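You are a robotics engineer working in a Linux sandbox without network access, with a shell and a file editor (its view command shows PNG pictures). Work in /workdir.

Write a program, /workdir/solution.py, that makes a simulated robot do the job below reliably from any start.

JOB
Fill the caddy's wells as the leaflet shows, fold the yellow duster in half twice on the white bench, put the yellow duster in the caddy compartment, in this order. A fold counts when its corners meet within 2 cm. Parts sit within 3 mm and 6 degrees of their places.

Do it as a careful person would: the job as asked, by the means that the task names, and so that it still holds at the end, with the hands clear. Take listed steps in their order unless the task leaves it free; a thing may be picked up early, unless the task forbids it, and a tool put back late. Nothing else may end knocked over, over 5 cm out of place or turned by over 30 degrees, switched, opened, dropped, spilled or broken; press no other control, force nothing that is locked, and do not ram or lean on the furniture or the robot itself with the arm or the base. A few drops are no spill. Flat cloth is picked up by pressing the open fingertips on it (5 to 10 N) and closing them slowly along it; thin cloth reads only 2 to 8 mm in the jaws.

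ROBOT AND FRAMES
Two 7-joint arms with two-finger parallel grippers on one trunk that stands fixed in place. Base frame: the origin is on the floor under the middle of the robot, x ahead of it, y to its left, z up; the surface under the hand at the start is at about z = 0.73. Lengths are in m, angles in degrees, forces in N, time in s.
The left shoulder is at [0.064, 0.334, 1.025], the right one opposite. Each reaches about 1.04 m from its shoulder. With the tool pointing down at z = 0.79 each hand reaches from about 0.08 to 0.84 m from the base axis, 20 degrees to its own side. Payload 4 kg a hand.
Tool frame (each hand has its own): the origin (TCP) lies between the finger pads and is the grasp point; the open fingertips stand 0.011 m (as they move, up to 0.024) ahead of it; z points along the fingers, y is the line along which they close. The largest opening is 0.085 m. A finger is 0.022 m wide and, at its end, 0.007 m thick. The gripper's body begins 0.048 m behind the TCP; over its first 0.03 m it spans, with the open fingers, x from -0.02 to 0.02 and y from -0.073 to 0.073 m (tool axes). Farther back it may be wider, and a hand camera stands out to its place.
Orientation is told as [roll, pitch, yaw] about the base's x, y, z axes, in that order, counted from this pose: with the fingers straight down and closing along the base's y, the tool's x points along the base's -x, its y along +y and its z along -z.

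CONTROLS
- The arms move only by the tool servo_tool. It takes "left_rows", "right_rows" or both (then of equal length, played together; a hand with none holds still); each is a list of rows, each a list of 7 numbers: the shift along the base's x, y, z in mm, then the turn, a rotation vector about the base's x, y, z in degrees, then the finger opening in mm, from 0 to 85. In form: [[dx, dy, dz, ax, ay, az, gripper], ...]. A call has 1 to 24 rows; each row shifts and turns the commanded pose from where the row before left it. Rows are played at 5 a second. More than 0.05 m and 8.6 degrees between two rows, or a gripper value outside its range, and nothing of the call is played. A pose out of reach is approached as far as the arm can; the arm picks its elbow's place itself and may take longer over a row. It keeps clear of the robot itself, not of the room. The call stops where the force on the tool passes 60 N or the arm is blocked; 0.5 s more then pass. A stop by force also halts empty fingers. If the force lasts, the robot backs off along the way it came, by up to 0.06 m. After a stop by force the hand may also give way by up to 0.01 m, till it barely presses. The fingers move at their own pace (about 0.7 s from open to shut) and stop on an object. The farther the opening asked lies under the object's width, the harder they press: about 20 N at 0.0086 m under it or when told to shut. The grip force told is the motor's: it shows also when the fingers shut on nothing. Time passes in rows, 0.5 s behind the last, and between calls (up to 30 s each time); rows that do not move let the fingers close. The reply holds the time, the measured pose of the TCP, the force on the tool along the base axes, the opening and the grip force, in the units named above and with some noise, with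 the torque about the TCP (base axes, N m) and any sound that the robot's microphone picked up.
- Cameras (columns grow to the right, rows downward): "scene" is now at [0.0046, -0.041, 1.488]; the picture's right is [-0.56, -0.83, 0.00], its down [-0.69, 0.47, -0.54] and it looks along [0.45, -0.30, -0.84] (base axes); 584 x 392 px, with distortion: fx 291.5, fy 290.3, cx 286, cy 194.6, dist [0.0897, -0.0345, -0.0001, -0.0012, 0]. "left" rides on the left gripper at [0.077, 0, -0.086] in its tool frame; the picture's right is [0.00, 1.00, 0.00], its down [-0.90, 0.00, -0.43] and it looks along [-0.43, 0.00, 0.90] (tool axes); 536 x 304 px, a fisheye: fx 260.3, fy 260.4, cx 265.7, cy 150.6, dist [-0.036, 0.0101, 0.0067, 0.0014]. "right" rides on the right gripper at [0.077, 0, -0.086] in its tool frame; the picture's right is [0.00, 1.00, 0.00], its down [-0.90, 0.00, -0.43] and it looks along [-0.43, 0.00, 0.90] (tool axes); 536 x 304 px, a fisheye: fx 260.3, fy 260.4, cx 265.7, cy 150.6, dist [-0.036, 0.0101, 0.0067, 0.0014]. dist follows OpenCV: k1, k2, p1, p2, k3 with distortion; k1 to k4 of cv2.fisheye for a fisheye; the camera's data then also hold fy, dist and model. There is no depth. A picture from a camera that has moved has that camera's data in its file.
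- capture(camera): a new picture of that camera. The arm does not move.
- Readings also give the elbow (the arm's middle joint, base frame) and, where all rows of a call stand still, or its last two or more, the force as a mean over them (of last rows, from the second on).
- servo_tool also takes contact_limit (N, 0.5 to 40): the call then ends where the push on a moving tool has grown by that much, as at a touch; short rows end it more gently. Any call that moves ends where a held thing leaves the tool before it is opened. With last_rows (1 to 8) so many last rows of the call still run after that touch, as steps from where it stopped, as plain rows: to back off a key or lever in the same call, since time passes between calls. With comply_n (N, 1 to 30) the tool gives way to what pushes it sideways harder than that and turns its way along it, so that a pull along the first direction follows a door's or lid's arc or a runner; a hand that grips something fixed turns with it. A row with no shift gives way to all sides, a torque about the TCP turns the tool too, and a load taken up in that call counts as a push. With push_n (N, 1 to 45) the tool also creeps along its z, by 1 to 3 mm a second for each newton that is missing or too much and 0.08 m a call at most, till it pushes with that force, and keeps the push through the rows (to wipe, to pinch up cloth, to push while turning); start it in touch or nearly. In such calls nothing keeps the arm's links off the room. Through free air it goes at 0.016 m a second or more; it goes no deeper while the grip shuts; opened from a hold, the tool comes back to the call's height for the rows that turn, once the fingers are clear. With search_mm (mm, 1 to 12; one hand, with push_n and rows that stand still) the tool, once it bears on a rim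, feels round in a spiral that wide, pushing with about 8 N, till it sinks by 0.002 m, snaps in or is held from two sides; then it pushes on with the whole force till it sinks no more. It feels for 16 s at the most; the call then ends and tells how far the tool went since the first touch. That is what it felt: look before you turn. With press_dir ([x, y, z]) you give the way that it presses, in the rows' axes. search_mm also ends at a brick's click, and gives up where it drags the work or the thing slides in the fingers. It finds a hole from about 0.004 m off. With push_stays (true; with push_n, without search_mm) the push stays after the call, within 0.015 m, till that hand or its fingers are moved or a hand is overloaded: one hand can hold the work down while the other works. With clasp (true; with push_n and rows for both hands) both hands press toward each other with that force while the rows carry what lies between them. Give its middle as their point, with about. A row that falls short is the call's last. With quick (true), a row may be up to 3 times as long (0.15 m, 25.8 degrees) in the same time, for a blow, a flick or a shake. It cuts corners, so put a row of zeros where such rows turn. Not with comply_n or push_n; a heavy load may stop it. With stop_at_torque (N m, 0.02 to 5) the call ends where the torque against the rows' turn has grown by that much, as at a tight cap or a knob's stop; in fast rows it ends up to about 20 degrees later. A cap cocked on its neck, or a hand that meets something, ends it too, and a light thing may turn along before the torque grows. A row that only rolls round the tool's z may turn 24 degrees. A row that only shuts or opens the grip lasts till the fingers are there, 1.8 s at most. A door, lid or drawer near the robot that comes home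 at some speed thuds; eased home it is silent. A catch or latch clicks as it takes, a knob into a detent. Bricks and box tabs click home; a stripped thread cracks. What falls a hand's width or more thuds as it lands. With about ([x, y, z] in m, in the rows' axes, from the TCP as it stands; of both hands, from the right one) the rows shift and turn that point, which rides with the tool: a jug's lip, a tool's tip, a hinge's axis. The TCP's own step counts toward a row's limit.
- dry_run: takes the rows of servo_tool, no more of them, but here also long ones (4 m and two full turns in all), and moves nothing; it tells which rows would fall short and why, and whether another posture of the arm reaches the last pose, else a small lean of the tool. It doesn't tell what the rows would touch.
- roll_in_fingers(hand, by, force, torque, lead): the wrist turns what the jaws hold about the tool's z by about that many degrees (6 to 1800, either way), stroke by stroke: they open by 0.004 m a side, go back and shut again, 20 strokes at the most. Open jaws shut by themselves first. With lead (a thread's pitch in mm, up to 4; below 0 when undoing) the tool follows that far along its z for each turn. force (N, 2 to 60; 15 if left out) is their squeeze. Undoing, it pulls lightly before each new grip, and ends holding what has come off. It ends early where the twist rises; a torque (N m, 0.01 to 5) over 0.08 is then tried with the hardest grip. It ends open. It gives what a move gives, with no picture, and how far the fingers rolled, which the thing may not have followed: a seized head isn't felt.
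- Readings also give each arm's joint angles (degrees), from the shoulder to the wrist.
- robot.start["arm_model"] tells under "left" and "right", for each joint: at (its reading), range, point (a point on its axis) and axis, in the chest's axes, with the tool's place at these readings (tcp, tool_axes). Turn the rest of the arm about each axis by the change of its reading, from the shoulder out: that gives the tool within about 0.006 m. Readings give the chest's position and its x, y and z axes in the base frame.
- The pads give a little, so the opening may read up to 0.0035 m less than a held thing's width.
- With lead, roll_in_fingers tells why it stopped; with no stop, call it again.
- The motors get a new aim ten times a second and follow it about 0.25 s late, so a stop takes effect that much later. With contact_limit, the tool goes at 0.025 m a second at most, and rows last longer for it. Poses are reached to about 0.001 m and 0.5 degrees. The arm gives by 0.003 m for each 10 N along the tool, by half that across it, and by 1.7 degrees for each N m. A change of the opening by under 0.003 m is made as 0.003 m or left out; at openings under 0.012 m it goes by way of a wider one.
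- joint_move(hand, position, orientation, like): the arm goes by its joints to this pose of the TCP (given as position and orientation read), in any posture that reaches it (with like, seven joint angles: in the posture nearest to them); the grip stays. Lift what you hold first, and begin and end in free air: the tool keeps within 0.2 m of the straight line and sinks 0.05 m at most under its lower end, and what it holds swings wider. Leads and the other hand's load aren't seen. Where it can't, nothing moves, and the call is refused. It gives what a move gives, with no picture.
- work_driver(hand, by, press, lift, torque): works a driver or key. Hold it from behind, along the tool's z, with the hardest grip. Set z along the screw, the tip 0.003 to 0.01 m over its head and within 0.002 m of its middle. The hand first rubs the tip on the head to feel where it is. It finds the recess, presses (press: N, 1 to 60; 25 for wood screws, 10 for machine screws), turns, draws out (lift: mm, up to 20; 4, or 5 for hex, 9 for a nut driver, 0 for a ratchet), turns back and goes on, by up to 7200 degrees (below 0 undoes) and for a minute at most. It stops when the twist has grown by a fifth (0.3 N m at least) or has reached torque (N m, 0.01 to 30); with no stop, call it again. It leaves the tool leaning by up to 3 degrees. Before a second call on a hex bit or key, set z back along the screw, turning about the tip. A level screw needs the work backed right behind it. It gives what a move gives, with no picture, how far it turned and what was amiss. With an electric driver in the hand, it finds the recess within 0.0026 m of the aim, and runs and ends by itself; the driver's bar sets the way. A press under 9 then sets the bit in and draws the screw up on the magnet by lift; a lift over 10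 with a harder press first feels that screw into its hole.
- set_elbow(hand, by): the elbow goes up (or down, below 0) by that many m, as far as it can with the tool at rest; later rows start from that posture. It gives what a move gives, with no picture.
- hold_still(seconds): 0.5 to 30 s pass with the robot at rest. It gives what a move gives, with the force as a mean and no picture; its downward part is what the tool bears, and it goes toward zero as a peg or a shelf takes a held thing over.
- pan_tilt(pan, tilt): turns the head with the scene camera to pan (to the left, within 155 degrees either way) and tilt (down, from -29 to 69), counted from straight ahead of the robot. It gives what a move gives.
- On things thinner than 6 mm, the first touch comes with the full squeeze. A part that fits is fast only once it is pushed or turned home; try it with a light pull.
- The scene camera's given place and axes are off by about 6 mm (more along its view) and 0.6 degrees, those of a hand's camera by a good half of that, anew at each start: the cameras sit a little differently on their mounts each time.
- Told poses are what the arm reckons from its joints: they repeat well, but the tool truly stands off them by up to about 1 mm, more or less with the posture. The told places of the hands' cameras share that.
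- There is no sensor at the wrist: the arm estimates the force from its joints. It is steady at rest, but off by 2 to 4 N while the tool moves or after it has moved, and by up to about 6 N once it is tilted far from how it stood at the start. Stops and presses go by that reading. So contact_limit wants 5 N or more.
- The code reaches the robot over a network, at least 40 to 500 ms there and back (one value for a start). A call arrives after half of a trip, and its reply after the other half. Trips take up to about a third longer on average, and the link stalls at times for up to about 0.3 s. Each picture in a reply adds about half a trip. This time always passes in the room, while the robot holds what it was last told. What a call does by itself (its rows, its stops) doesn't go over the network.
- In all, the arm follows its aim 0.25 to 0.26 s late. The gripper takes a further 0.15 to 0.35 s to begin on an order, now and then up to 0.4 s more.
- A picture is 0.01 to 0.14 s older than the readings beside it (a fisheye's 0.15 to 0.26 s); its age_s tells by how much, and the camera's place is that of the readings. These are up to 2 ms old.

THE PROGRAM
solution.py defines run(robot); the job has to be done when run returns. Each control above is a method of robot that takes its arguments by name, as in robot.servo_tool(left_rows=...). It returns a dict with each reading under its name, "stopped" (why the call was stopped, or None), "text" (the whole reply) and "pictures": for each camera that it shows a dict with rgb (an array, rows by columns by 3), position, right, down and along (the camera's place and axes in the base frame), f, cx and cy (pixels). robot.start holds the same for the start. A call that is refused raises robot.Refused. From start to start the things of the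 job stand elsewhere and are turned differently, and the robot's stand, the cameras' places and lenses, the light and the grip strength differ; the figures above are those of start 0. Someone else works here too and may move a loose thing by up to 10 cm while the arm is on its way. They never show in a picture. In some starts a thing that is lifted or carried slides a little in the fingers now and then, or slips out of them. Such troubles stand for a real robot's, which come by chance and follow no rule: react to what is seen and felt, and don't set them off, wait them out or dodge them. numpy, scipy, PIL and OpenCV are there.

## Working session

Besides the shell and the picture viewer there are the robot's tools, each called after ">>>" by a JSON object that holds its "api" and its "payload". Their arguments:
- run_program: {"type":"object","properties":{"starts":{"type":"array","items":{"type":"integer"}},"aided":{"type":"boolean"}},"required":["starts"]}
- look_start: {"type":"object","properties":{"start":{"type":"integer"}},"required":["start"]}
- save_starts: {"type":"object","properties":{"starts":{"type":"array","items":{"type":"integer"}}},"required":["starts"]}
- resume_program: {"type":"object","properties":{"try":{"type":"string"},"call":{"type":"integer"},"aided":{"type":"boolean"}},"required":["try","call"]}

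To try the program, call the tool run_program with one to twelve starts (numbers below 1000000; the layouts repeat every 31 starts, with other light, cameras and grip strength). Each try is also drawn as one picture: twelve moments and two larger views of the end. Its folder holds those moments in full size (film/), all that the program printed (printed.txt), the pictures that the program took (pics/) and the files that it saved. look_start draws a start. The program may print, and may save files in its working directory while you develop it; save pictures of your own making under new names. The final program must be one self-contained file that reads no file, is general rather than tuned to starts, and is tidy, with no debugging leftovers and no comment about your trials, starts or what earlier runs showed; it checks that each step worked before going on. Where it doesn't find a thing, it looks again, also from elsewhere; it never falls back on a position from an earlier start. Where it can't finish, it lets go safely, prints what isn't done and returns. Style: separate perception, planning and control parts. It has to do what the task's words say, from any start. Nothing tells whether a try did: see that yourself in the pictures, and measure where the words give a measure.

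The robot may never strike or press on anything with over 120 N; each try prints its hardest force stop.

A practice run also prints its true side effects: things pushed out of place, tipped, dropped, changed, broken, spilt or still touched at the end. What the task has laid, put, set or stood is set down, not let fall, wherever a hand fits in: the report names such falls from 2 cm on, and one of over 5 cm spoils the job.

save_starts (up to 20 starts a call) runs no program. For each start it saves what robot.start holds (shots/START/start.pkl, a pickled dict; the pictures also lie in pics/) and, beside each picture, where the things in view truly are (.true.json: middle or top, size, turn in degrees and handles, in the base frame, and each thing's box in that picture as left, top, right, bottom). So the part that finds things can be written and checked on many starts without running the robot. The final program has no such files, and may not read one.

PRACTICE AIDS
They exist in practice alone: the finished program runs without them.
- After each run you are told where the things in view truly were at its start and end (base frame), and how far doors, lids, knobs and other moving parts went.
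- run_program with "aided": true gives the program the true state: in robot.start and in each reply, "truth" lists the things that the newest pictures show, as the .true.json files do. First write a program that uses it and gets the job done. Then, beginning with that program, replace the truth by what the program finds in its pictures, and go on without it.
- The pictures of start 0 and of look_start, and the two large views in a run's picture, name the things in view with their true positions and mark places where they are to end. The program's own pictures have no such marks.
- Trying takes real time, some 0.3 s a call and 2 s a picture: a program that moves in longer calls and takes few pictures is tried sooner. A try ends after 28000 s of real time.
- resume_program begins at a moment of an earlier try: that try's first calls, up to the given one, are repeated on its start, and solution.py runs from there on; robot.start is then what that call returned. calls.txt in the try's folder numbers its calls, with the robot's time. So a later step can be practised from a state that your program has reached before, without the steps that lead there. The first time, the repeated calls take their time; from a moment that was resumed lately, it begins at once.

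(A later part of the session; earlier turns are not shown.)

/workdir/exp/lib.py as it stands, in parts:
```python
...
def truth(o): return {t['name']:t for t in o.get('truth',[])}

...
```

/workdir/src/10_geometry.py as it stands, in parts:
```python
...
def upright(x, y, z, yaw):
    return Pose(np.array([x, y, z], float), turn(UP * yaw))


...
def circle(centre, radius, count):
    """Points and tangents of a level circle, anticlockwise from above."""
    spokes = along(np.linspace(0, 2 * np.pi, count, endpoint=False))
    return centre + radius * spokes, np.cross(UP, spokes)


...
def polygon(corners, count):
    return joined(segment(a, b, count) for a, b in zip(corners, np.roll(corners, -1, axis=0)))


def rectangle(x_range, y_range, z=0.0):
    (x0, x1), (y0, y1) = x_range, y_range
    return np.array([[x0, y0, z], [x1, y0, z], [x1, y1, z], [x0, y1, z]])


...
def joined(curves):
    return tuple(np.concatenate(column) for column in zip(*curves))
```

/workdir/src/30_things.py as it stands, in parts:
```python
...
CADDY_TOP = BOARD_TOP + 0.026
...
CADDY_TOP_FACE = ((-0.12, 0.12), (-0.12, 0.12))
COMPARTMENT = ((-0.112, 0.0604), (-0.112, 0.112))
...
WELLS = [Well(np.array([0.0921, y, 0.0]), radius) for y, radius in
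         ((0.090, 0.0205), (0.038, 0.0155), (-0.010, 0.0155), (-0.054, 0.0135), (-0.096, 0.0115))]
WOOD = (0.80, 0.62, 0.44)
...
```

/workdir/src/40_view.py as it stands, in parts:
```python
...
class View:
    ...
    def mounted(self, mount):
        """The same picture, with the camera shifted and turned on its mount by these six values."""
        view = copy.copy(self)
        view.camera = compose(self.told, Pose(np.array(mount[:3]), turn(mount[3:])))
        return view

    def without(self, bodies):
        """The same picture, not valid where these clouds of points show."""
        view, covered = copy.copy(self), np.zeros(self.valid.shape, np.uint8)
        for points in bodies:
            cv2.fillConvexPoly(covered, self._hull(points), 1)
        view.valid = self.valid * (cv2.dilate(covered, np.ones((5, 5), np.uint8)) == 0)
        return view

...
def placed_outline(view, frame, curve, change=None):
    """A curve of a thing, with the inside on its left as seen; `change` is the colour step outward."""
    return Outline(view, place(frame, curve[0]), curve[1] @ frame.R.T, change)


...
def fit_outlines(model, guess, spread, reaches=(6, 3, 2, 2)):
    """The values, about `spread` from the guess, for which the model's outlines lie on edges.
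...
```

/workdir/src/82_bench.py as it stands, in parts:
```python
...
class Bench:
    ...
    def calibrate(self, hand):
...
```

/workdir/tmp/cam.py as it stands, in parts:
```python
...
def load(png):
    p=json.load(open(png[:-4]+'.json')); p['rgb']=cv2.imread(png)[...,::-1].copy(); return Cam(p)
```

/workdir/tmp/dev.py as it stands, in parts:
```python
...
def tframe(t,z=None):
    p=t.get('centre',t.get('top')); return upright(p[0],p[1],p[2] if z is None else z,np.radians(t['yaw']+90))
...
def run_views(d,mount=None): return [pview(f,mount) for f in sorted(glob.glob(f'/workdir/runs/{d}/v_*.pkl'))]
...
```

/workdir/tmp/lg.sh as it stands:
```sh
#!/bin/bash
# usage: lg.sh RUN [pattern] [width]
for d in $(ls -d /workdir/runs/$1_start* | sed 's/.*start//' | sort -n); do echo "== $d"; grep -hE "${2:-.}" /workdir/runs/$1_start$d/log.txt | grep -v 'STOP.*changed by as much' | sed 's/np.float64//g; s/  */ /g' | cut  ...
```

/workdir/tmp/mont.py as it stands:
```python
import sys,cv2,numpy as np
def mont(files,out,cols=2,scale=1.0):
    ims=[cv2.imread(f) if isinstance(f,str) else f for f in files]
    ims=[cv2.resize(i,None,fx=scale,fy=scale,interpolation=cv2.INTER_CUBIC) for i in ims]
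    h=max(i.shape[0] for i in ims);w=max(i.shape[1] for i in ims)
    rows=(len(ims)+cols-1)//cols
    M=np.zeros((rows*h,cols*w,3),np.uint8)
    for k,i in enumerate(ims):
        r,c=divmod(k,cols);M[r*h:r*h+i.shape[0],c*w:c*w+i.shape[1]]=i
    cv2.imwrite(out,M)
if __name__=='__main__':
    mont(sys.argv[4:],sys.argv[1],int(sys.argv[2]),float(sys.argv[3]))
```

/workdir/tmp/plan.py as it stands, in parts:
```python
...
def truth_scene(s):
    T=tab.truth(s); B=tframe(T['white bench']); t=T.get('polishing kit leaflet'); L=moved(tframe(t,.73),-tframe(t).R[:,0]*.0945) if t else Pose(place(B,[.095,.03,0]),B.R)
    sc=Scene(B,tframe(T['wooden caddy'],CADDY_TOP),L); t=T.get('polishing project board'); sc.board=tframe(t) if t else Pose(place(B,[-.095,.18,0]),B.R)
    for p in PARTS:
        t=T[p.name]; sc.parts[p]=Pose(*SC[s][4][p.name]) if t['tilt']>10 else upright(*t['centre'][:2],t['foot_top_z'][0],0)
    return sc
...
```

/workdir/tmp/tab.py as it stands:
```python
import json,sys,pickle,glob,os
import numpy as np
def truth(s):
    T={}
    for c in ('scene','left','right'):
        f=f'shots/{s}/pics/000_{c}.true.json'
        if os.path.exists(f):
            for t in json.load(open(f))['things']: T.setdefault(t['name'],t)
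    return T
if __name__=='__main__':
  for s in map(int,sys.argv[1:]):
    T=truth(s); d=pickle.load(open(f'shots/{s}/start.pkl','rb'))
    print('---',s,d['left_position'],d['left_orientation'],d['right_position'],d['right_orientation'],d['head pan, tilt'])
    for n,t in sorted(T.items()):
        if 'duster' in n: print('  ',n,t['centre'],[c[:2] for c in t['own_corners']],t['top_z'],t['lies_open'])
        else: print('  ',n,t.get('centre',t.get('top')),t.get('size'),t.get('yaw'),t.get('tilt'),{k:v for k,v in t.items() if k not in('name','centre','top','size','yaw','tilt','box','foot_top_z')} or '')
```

>>> {"api": "run_program", "payload": {"starts": [0,3], "aided": true}}

```text
start 0: the program ran to its end; ended at 91 s after 71 calls; force stops 0; side effects: none; picture: runs/025_start0/film.png
truly, at the start (base frame, m): wooden caddy middle [0.359, -0.197, 0.752], turned -90.0 degrees; green wax pot middle [0.449, -0.031, 0.752], turned -7.0 degrees; orange polish bottle middle [0.666, -0.066, 0.768], turned 56.0 degrees; blue polish bottle middle [0.438, -0.352, 0.768], turned -85.0 degrees; white swab tube middle [0.556, -0.043, 0.764], turned -9.0 degrees; red buffing brush middle [0.605, -0.049, 0.766], turned -137.0 degrees; yellow duster middle [0.426, -0.558, 0.73], its own corners [[0.309, -0.417, 0.731], [0.285, -0.665, 0.731], [0.535, -0.692, 0.731], [0.559, -0.444, 0.731]], 100% lying open; white bench top [0.497, -0.377, 0.73], turned -90.0 degrees; caddy compartment top [0.333, -0.197, 0.745], turned -90.0 degrees; polishing project board middle [0.402, -0.197, 0.734], turned -90.0 degrees; polishing kit leaflet middle [0.686, -0.347, 0.863], turned -90.0 degrees; primer can middle [0.717, -0.677, 0.809], turned -105.0 degrees
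truly, at the end (base frame, m): wooden caddy middle [0.359, -0.197, 0.752], turned -90.0 degrees; green wax pot middle [0.449, -0.031, 0.752], turned -7.0 degrees; orange polish bottle middle [0.666, -0.066, 0.768], turned 56.0 degrees; blue polish bottle middle [0.438, -0.352, 0.768], turned -85.0 degrees; white swab tube middle [0.556, -0.043, 0.764], turned -9.0 degrees; red buffing brush middle [0.605, -0.049, 0.766], turned -137.0 degrees; yellow duster middle [0.426, -0.558, 0.73], its own corners [[0.309, -0.417, 0.731], [0.285, -0.665, 0.731], [0.535, -0.692, 0.731], [0.559, -0.444, 0.731]], 100% lying open; white bench top [0.497, -0.377, 0.73], turned -90.0 degrees; caddy compartment top [0.333, -0.197, 0.745], turned -90.0 degrees; polishing project board middle [0.402, -0.197, 0.734], turned -90.0 degrees; polishing kit leaflet middle [0.686, -0.347, 0.863], turned -90.0 degrees

start 3: the program ran to its end; ended at 106 s after 72 calls; force stops 0; side effects: none; picture: runs/025_start3/film.png
truly, at the start (base frame, m): wooden caddy middle [0.499, 0.15, 0.752], turned -45.0 degrees; green wax pot middle [0.642, 0.446, 0.752], turned -157.0 degrees; orange polish bottle middle [0.726, 0.141, 0.768], turned 148.0 degrees; blue polish bottle middle [0.539, 0.412, 0.768], turned 24.0 degrees; white swab tube middle [0.697, 0.222, 0.773], turned -72.0 degrees; red buffing brush middle [0.6, 0.298, 0.775], turned -128.0 degrees; yellow duster middle [0.758, -0.025, 0.73], its own corners [[0.575, -0.023, 0.731], [0.749, -0.202, 0.731], [0.932, -0.029, 0.731], [0.758, 0.151, 0.731]], 100% lying open; white bench top [0.724, 0.12, 0.73], turned -45.0 degrees; caddy compartment top [0.481, 0.132, 0.745], turned -45.0 degrees; polishing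 project board middle [0.53, 0.18, 0.734], turned -45.0 degrees; light switch rocker middle [0.802, 0.448, 1.193], turned to 7.0 degrees (shut -7.0, open 7.0); polishing kit leaflet middle [0.836, 0.275, 0.863], turned -45.0 degrees; door lever middle [0.573, 0.731, 1.021], turned to -0.0 degrees (shut 0.0, open 40.0)
truly, at the end (base frame, m): wooden caddy middle [0.499, 0.15, 0.752], turned -45.0 degrees; green wax pot middle [0.642, 0.446, 0.752], turned -157.0 degrees; orange polish bottle middle [0.726, 0.141, 0.768], turned 148.0 degrees; blue polish bottle middle [0.539, 0.412, 0.768], turned 24.0 degrees; white swab tube middle [0.697, 0.222, 0.773], turned -72.0 degrees; red buffing brush middle [0.6, 0.298, 0.775], turned -128.0 degrees; yellow duster middle [0.758, -0.025, 0.73], its own corners [[0.575, -0.023, 0.731], [0.749, -0.202, 0.731], [0.932, -0.029, 0.731], [0.758, 0.151, 0.731]], 100% lying open; white bench top [0.724, 0.12, 0.73], turned -45.0 degrees; caddy compartment top [0.481, 0.132, 0.745], turned -45.0 degrees; polishing project board middle [0.53, 0.18, 0.734], turned -45.0 degrees; polishing kit leaflet middle [0.836, 0.275, 0.863], turned -45.0 degrees
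truly, parts that move: light switch rocker turns from -7 (shut) to 7 (open) degrees: 7 at the start, 7 to 7 on the way, 7 at the end; door lever turns from 0 (shut) to 40 (open) degrees: -0 at the start, -0 to -0 on the way, -0 at the end
```

```bash
cd /workdir; tmp/lg.sh 025 . 420
```

```text
== 0
 16.5 rest [(-0.27, -0.56, 0.3), (-0.27, -0.56, 0.2), (-0.27, -0.56, 0.2), (-0.27, -0.56, 0.2)] 0.2
 33.1 side 0 [(0.23, -1.16, 0.2), (-0.17, -1.16, 0.2), (0.23, -0.26, 0.2), (0.43, -0.86, 0.1), (0.23, -0.16, 0.3), (0.63, -0.16, 0.3), (0.33, -1.06, 0.2), (-0.07, -0.46, 0.2)] 0.22
 49.6 side 1 [(-0.07, -0.86, 0.2), (0.73, -0.56, 0.2), (0.73, -0.96, 0.2), (-0.27, -0.76, 0.3), (-0.27, -0.36, 0.3), (0.53, -0.36, 0.1), (-0.07, -1.06, 0.3), (-0.07, -0.66, 0.3)] 0.22
 65.7 updown [((-0.07, -1.26, 0.0), (0.13, -1.16, 0.2)), ((0.13, -0.46, 0.7), (0.03, -0.56, 0.4)), ((0.03, -0.46, 0.2), (0.13, -0.56, 0.4)), ((0.13, -0.56, 0.1), (0.03, -0.56, -0.1)), ((0.03, -0.26, 0.5), (0.23, -0.16, 0.7)), ((-0.07, -0.26, 0.4), (-0.17, -0.36, 0.2))] 0.22
 75.2 down [(0.13, -0.16, -0.2), (0.03, -0.36, -0.3), (-0.17, -0.96, -0.5), (0.33, -0.76, 0.6), (0.33, -0.56, 0.2), (0.53, -0.66, 0.2), (0.63, -0.36, 0.1), (-0.67, -0.66, -0.2)] 0.22
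 90.6 pokes [(0.13, -0.46, 0.2), (0.33, -0.86, 0.8), (0.43, -0.66, 0.0), (0.03, -0.46, 0.8), (0.03, -1.26, 0.5), (-0.07, -1.06, 0.6)] 0.22
 90.6 END cpu 1
== 3
 22.0 rest [(1.11, -1.12, -1.1), (1.11, -1.02, -1.1), (1.11, -1.02, -1.1), (1.11, -1.02, -1.1)] 0.28
 41.0 side 0 [(0.71, -1.02, -1.1), (1.01, -0.92, -0.9), (0.61, -0.92, -0.9), (1.41, -0.92, -1.1), (0.91, -0.92, -0.9), (1.31, -0.92, -0.9), (1.71, -0.92, -0.9), (1.21, -1.22, -1.1)] 0.28
 60.0 side 1 [(1.01, -0.32, -1.1), (1.01, -0.72, -1.1), (1.11, -1.12, -1.0), (0.91, -0.72, -1.1), (0.91, -0.22, -1.1), (1.01, -0.72, -0.9), (1.01, -0.32, -0.9), (1.01, -0.82, -0.9)] 0.28
 77.9 updown [((1.01, -0.82, -1.3), (1.21, -0.82, -1.0)), ((1.51, -0.92, -1.0), (1.41, -0.92, -1.3)), ((1.11, -1.02, -1.5), (1.31, -1.12, -1.2)), ((1.21, -0.92, -1.2), (1.01, -0.92, -1.4)), ((1.01, -1.22, -0.6), (1.11, -1.22, -0.4)), ((1.31, -1.12, -0.9), (1.11, -1.12, -1.2))] 0.28
 88.6 down [(1.01, -1.02, -1.1), (1.31, -0.92, -1.3), (1.41, -1.02, -1.2), (1.61, -0.02, -1.4), (1.01, -0.42, -0.6), (1.21, -0.62, -0.9), (1.21, -0.52, -1.1), (1.61, -0.62, -1.1)] 0.28
 105.8 pokes [(1.31, -0.72, -1.0), (1.51, -0.92, -1.2), (1.41, -1.12, -0.6), (1.61, -0.82, -0.1), (1.51, -1.12, -0.9), (1.91, -0.92, -0.2)] 0.28
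 105.8 END cpu 1
```

```bash
cd /workdir && cat > tmp/t3.py <<'P'
from dev import *
import dev
M=pickle.load(open('tmp/m23.pkl','rb')); W0=list(WELLS); R=[]
for s in M:
    V=run_views(f'023_start{s}',M[s])[3:-1]; C=tframe(tab.truth(s)['wooden caddy'],CADDY_TOP); T=tab.truth(s)
    from plan import truth_scene
    bodies=truth_scene(s).bodies(); V=[v.without(bodies) for v in V]
    C,f=calibrate(V,C,range(5))
    def model(x):
        out=[]; F=upright(*x[:4]); 
        hol=[circle(w.centre+[x[10+3*k],x[11+3*k],0],w.radius+x[12+3*k],40) for k,w in enumerate(W0)]+[polygon(rectangle(*(np.array(COMPARTMENT)+x[25:29].reshape(2,2))),15)]
        for v in V:
            v=v.mounted(x[4:10]); out+=[placed_outline(v,F,joined(hol),WOOD),placed_outline(v,F,polygon(rectangle(*CADDY_TOP_FACE),20))]
        return out
    g=fit_outlines(model,np.r_[f.values,np.zeros(19)],np.r_[.001,.001,.0004,.005,[.001]*3,[.002]*3,[.0005]*19],(2,2,2)); R.append(g.values[10:]*1000); M[s]=f.values[4:]
print(np.mean(R,0)[:15].reshape(5,3).round(2),np.mean(R,0)[15:].round(2)); print(np.std(R,0).round(2))
P
python3 tmp/t3.py
```

```text
[[ 0.08 -0.07  0.36]
 [ 0.11 -0.08  0.36]
 [ 0.05 -0.05  0.38]
 [ 0.08 -0.04  0.37]
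 [ 0.09 -0.02  0.38]] [-0.14  0.19 -0.38  0.28]
[0.13 0.09 0.04 0.15 0.08 0.05 0.13 0.08 0.04 0.14 0.06 0.03 0.14 0.06 0.03 0.13 0.14 0.05 0.12]
```

```bash
cd /workdir && ls && wc -l src/* exp/*.py && cat build.sh
```

```text
build.sh
exp
pics
runs
shots
solution.py
src
start0
tmp
    11 src/00_head.py
   102 src/10_geometry.py
    91 src/20_hand.py
   113 src/30_things.py
   215 src/40_view.py
   137 src/50_scene.py
   230 src/55_parts.py
    98 src/70_route.py
   147 src/72_grasp.py
   131 src/80_rig.py
   138 src/82_bench.py
   167 src/85_fill.py
   226 exp/b2.py
    39 exp/base.py
    43 exp/dbg.py
    27 exp/e1.py
    32 exp/e10.py
    40 exp/e11.py
    20 exp/e12.py
    14 exp/e13.py
    16 exp/e14.py
    31 exp/e15.py
    22 exp/e16.py
    19 exp/e17.py
    12 exp/e18.py
    38 exp/e19.py
    32 exp/e2.py
    15 exp/e3.py
    30 exp/e4.py
    17 exp/e5.py
    24 exp/e6.py
    38 exp/e7.py
    39 exp/e8.py
    38 exp/e9.py
   218 exp/lib.py
    22 exp/m1.py
     9 exp/p1.py
    22 exp/s1.py
  2663 total
#!/bin/bash
# usage: build.sh [extra files appended]
cd /workdir
python3 - "$@" <<'P'
import sys,glob
parts=[open(f).read().strip('\n') for f in sorted(glob.glob('src/*.py'))+sys.argv[1:]]
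open('solution.py','w').write('\n\n\n'.join(parts)+'\n')
P
python3 -c "import ast;ast.parse(open('/workdir/solution.py').read())" && wc -l solution.py
```

```bash
cd /workdir && cat src/00_head.py src/10_geometry.py src/20_hand.py src/30_things.py
```

```text
"""Fill the caddy's wells as the leaflet shows, fold the duster twice and stow it."""

import copy
import functools
import itertools
from collections import namedtuple

import cv2
import numpy as np
from scipy import ndimage, optimize
from scipy.spatial.transform import Rotation
# --------------------------------------------------------------------------------------
# Geometry
# --------------------------------------------------------------------------------------

UP = np.array([0.0, 0.0, 1.0])
Pose = namedtuple("Pose", "p R")


def unit(v):
    v = np.asarray(v, float)
    return v / np.maximum(np.linalg.norm(v, axis=-1, keepdims=True), 1e-12)


def length(v):
    return np.linalg.norm(v, axis=-1)


def level(point, height=0.0):
    """The same place at another height."""
    point = np.asarray(point, float)
    return np.concatenate([point[..., :2], np.full(point.shape[:-1] + (1,), height)], axis=-1)


def wrap(angle):
    return (angle + np.pi) % (2 * np.pi) - np.pi


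def heading(v):
    return np.arctan2(v[1], v[0])


def along(angle):
    return np.stack([np.cos(angle), np.sin(angle), np.zeros_like(angle)], axis=-1)


def turn(vector):
    return Rotation.from_rotvec(vector).as_matrix()


def turn_vector(R):
    return Rotation.from_matrix(R).as_rotvec()


def upright(x, y, z, yaw):
    return Pose(np.array([x, y, z], float), turn(UP * yaw))


def place(frame, local):
    """Points of a frame, told in the frame that it stands in."""
    return frame.p + np.asarray(local, float) @ frame.R.T


def local_to(frame, points):
    return (np.asarray(points, float) - frame.p) @ frame.R


def compose(outer, inner):
    return Pose(place(outer, inner.p), outer.R @ inner.R)


def inverse(frame):
    return Pose(-frame.p @ frame.R, frame.R.T)


def moved(pose, by):
    return Pose(pose.p + by, pose.R)


def lattice(*axes):
    """All points of a grid, the first axis running down the rows."""
    return np.stack(np.meshgrid(*map(np.atleast_1d, axes), indexing="ij"), axis=-1).squeeze()


def circle(centre, radius, count):
    """Points and tangents of a level circle, anticlockwise from above."""
    spokes = along(np.linspace(0, 2 * np.pi, count, endpoint=False))
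    return centre + radius * spokes, np.cross(UP, spokes)


def segment(start, end, count):
    start, end = np.asarray(start, float), np.asarray(end, float)
    shares = (np.arange(count)[:, None] + 0.5) / count
    return start + shares * (end - start), np.tile(unit(end - start), (count, 1))


def polygon(corners, count):
    return joined(segment(a, b, count) for a, b in zip(corners, np.roll(corners, -1, axis=0)))


def rectangle(x_range, y_range, z=0.0):
    (x0, x1), (y0, y1) = x_range, y_range
    return np.array([[x0, y0, z], [x1, y0, z], [x1, y1, z], [x0, y1, z]])


def within(frame, ranges, points, margin=0.0):
    """Which points lie over a rectangle of a frame, or within a margin of it."""
    local, (lows, highs) = local_to(frame, points)[..., :2], np.transpose(ranges)
    return np.all((local > lows - margin) & (local < highs + margin), axis=-1)


def joined(curves):
    return tuple(np.concatenate(column) for column in zip(*curves))
# --------------------------------------------------------------------------------------
# The robot's shape and reach
# --------------------------------------------------------------------------------------

HANDS = ("left", "right")
OTHER = {"left": "right", "right": "left"}
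SHOULDER = {"left": np.array([0.06, 0.33, 1.025]), "right": np.array([0.06, -0.33, 1.025])}
WRIST_BACK = 0.31
STRETCH = (0.28, 0.703)
ROLL_LIMIT = np.radians(158)
WIDE_OPEN = 0.085
FINGER_HALF_WIDTH = 0.011
FINGER_THICKNESS = 0.007


def fingertip(opening):
    """How far the fingertips stand ahead of the TCP."""
    return np.sqrt(0.0575 ** 2 - (opening / 2 - 0.0057) ** 2) - 0.033


def hand_links(opening):
    """The hand as four-sided prisms in the tool frame, each as two faces of four corners."""
    y, z = opening / 2, fingertip(opening)
    swing = np.arcsin((y - 0.0057) / 0.0575)
    ky, kz = 0.0306 + 0.0317 * np.sin(swing + 1.0), -0.0835 + 0.0317 * np.cos(swing + 1.0)
    finger = [
        (0.011, [(y, z), (y + 0.007, z), (y + 0.007, z - 0.04), (y, z - 0.04)]),
        (0.008, [(y, z - 0.006), (y + 0.012, z - 0.006), (y + 0.017, z - 0.04), (y, z - 0.04)]),
        (0.014, [(y + 0.002, z - 0.038), (y + 0.029, z - 0.043), (y + 0.029, z - 0.058), (y + 0.002, z - 0.058)]),
        (0.014, [(y + 0.020, z - 0.055), (y + 0.031, z - 0.046), (ky + 0.008, kz + 0.003), (ky - 0.006, kz - 0.006)]),
        (0.020, [(y + 0.001, z - 0.039), (y + 0.014, z - 0.042), (0.024, -0.080), (0.005, -0.074)]),
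    ]
    links = [[[(x, side * v, w) for v, w in section] for x in (-half, half)]
             for half, section in finger for side in (-1, 1)]
    blocks = [((-0.038, 0.038), 0.043, -0.066), ((0.03, 0.105), 0.027, -0.06)]
    links += [[rectangle(xs, (-half, half), w) for w in (front, -0.13)] for xs, half, front in blocks]
    return np.array(links)


@functools.lru_cache(maxsize=None)
def hand_skin(opening):
    """Points on the hand and the wrist, close enough together that no part fits between them."""
    points = [circle(UP * z, 0.048, 18)[0] for z in np.arange(-0.13, -0.37, -0.03)]
    for one, other in hand_links(opening):
        for k in range(4):
            for a, b in ((one[k], one[k - 1]), (other[k], other[k - 1]), (one[k], other[k]), (one[k], other[k - 1])):
                points.append(np.linspace(a, b, int(length(b - a) / 0.011) + 2))
    return np.unique(np.concatenate(points).round(4), axis=0)


def tool_frame(side, tilt=0.0):
    """Fingers down with the camera toward `side`; a positive tilt (degrees) points them that way too."""
    x, tilt = unit(level(side)), np.radians(tilt)
    return np.column_stack([x * np.cos(tilt) + UP * np.sin(tilt), np.cross(x, UP),
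                            x * np.sin(tilt) - UP * np.cos(tilt)])


def swing_and_twist(R):
    """The turn that leans the tool out of the vertical, and the heading of its camera."""
    axis = np.cross(-UP, R[:, 2])
    swing = unit(axis) * np.arctan2(length(axis), -R[2, 2])
    return swing, heading(turn(-swing) @ R[:, 0])


def shoulder_to_wrist(hand, pose):
    return pose.p - WRIST_BACK * pose.R[:, 2] - SHOULDER[hand]


def wrist_roll(hand, pose):
    return wrap(swing_and_twist(pose.R)[1] - heading(shoulder_to_wrist(hand, pose)))


def in_reach(hand, pose):
    return STRETCH[0] <= length(shoulder_to_wrist(hand, pose)) <= STRETCH[1]


def can_take(hand, pose):
    return in_reach(hand, pose) and abs(wrist_roll(hand, pose)) < ROLL_LIMIT


def leaned_into_reach(hand, point, R, local=(0.0, 0.0, 0.0)):
    """The pose that puts a point of the tool on `point`, leaning from R no more than the reach asks."""
    pose = Pose(point - R @ local, R)
    arm = shoulder_to_wrist(hand, pose)
    axis = unit(np.cross(R[:, 2], arm)) * (1 if length(arm) > STRETCH[1] else -1)
    for lean in np.radians(np.arange(0.5, 60, 0.5)):
        if in_reach(hand, pose):
            break
        leaned = turn(axis * lean) @ R
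        pose = Pose(point - leaned @ local, leaned)
    return pose
# --------------------------------------------------------------------------------------
# The things of the job. Each has a frame with x toward its back, y to its left and z up.
# Colours are told as shares of the bench's white.
# --------------------------------------------------------------------------------------

BENCH_TOP = 0.73
BENCH_DEPTH, BENCH_WIDTH = 0.60, 0.73
BOARD_TOP = BENCH_TOP + 0.009
BOARD = ((-0.165, 0.165), (-0.13, 0.13))

CADDY_TOP = BOARD_TOP + 0.026
CADDY_FLOOR = CADDY_TOP - 0.020
CADDY_SIDE = 0.24
CADDY_TOP_FACE = ((-0.12, 0.12), (-0.12, 0.12))
COMPARTMENT = ((-0.112, 0.0604), (-0.112, 0.112))
Well = namedtuple("Well", "centre radius")
WELLS = [Well(np.array([0.0921, y, 0.0]), radius) for y, radius in
         ((0.090, 0.0205), (0.038, 0.0155), (-0.010, 0.0155), (-0.054, 0.0135), (-0.096, 0.0115))]
WOOD = (0.80, 0.62, 0.44)

LEAFLET_WIDTH, LEAFLET_HEIGHT, LEAFLET_LEAN = 0.42, 0.30, np.radians(28)
PLAN_SIDE, PLAN_CENTRE = 0.093, (-0.152, 0.067)
PLAN_BROWN = (0.60, 0.44, 0.29)

DUSTER_SIDE = 0.25
YELLOW = (0.92, 0.76, 0.28)

WHITE, CHARCOAL, STEEL, PURPLE = (0.9, 0.9, 0.9), (0.24, 0.24, 0.25), (0.62, 0.62, 0.6), (0.5, 0.33, 0.52)
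ORANGE, BLUE, GREEN = (0.86, 0.45, 0.15), (0.22, 0.35, 0.62), (0.15, 0.29, 0.2)
RED, BRISTLE = (0.5, 0.15, 0.15), (0.4, 0.32, 0.26)

# A part is round. Its frame stands on the middle of its foot, with the label toward -x.
# profile: (radius, height) from the foot up; bands: (up to this height, colour); label: (from, to, colour);
# waist: the height at which it is best taken when it lies.
Part = namedtuple("Part", "name profile bands label waist")
BOTTLE = ((0.0137, 0.0), (0.0148, 0.001), (0.015, 0.0524), (0.0137, 0.0558), (0.0086, 0.0621), (0.0084, 0.0753))
POT = ((0.0185, 0.0), (0.0195, 0.0007), (0.0195, 0.0316), (0.0206, 0.0322), (0.0206, 0.0426))
TUBE = ((0.0128, 0.0), (0.0131, 0.0685))
BRUSH = ((0.0105, 0.0), (0.011, 0.040), (0.0102, 0.047), (0.0136, 0.0643), (0.011, 0.0692))
PARTS = (
    Part("green wax pot", POT, ((0.032, GREEN), (1.0, CHARCOAL)), (0.010, 0.0256, WHITE), 0.034),
    Part("orange polish bottle", BOTTLE, ((1.0, ORANGE),), (0.022, 0.040, WHITE), 0.034),
    Part("blue polish bottle", BOTTLE, ((1.0, BLUE),), (0.022, 0.040, WHITE), 0.034),
    Part("white swab tube", TUBE, ((1.0, WHITE),), (0.0425, 0.045, PURPLE), 0.038),
    Part("red buffing brush", BRUSH, ((0.039, RED), (0.047, STEEL), (1.0, BRISTLE)), None, 0.029),
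)
LABEL_ARC = np.radians(144)


def height_of(part):
    return part.profile[-1][1]


def radius_of(part, height=None):
    """The part's radius at a height, or else its largest."""
    radii, heights = np.transpose(part.profile)
    return radii.max() if height is None else np.interp(height, heights, radii, left=0.0, right=0.0)


def stub_of(part):
    """What shows of a part that stands in its well."""
    depth = CADDY_TOP - CADDY_FLOOR
    return part._replace(profile=((radius_of(part, depth), depth), *(ring for ring in part.profile if ring[1] > depth)))


def middle_of(part, pose):
    return place(pose, UP * height_of(part) / 2)


def colour_of(part, height):
    return next(colour for top, colour in part.bands if height <= top)


@functools.lru_cache(maxsize=None)
def part_skin(part, spacing=0.0025):
    heights = np.linspace(part.profile[0][1], height_of(part), int(height_of(part) / spacing) + 1)
    rings = [(z, radius_of(part, z)) for z in heights]
    rings += [(z, r) for z in heights[[0, -1]] for r in np.arange(0, radius_of(part, z), spacing)]
    return np.concatenate([circle(UP * z, r, int(2 * np.pi * r / spacing) + 1)[0] for z, r in rings])


class Scene:
    """Where the things were last seen. `filled` lists the parts that stand in the wells, in the wells' order."""

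    def __init__(self, bench, caddy, leaflet):
        self.bench, self.caddy, self.leaflet = bench, caddy, leaflet
        self.board = None
        self.parts, self.filled = {}, []

    def missing(self):
        return [part for part in PARTS if part not in self.parts]

    def empty_wells(self):
        return range(len(self.filled), len(WELLS))

    def seat(self, index):
        """The pose of a part that stands in this well."""
        return Pose(level(place(self.caddy, WELLS[index].centre), CADDY_FLOOR), self.caddy.R)

    def move_caddy(self, caddy):
        self.caddy = caddy
        self.parts.update({part: self.seat(index) for index, part in enumerate(self.filled)})

    def bodies(self, without=()):
        """Points on what shows of each part."""
        return [place(pose, part_skin(stub_of(part) if part in self.filled else part, 0.008))
                for part, pose in self.parts.items() if part not in without]

    def ground(self, points, margin=0.0):
        """The height of the bench, the board or the caddy at these points, or within a margin of them."""
        height = np.where(True if self.board is None else within(self.board, BOARD, points, margin), BOARD_TOP, BENCH_TOP)
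        height = np.where(within(self.caddy, CADDY_TOP_FACE, points, margin), CADDY_TOP, height)
        return np.where(within(self.caddy, COMPARTMENT, points, -margin), CADDY_FLOOR, height)
```

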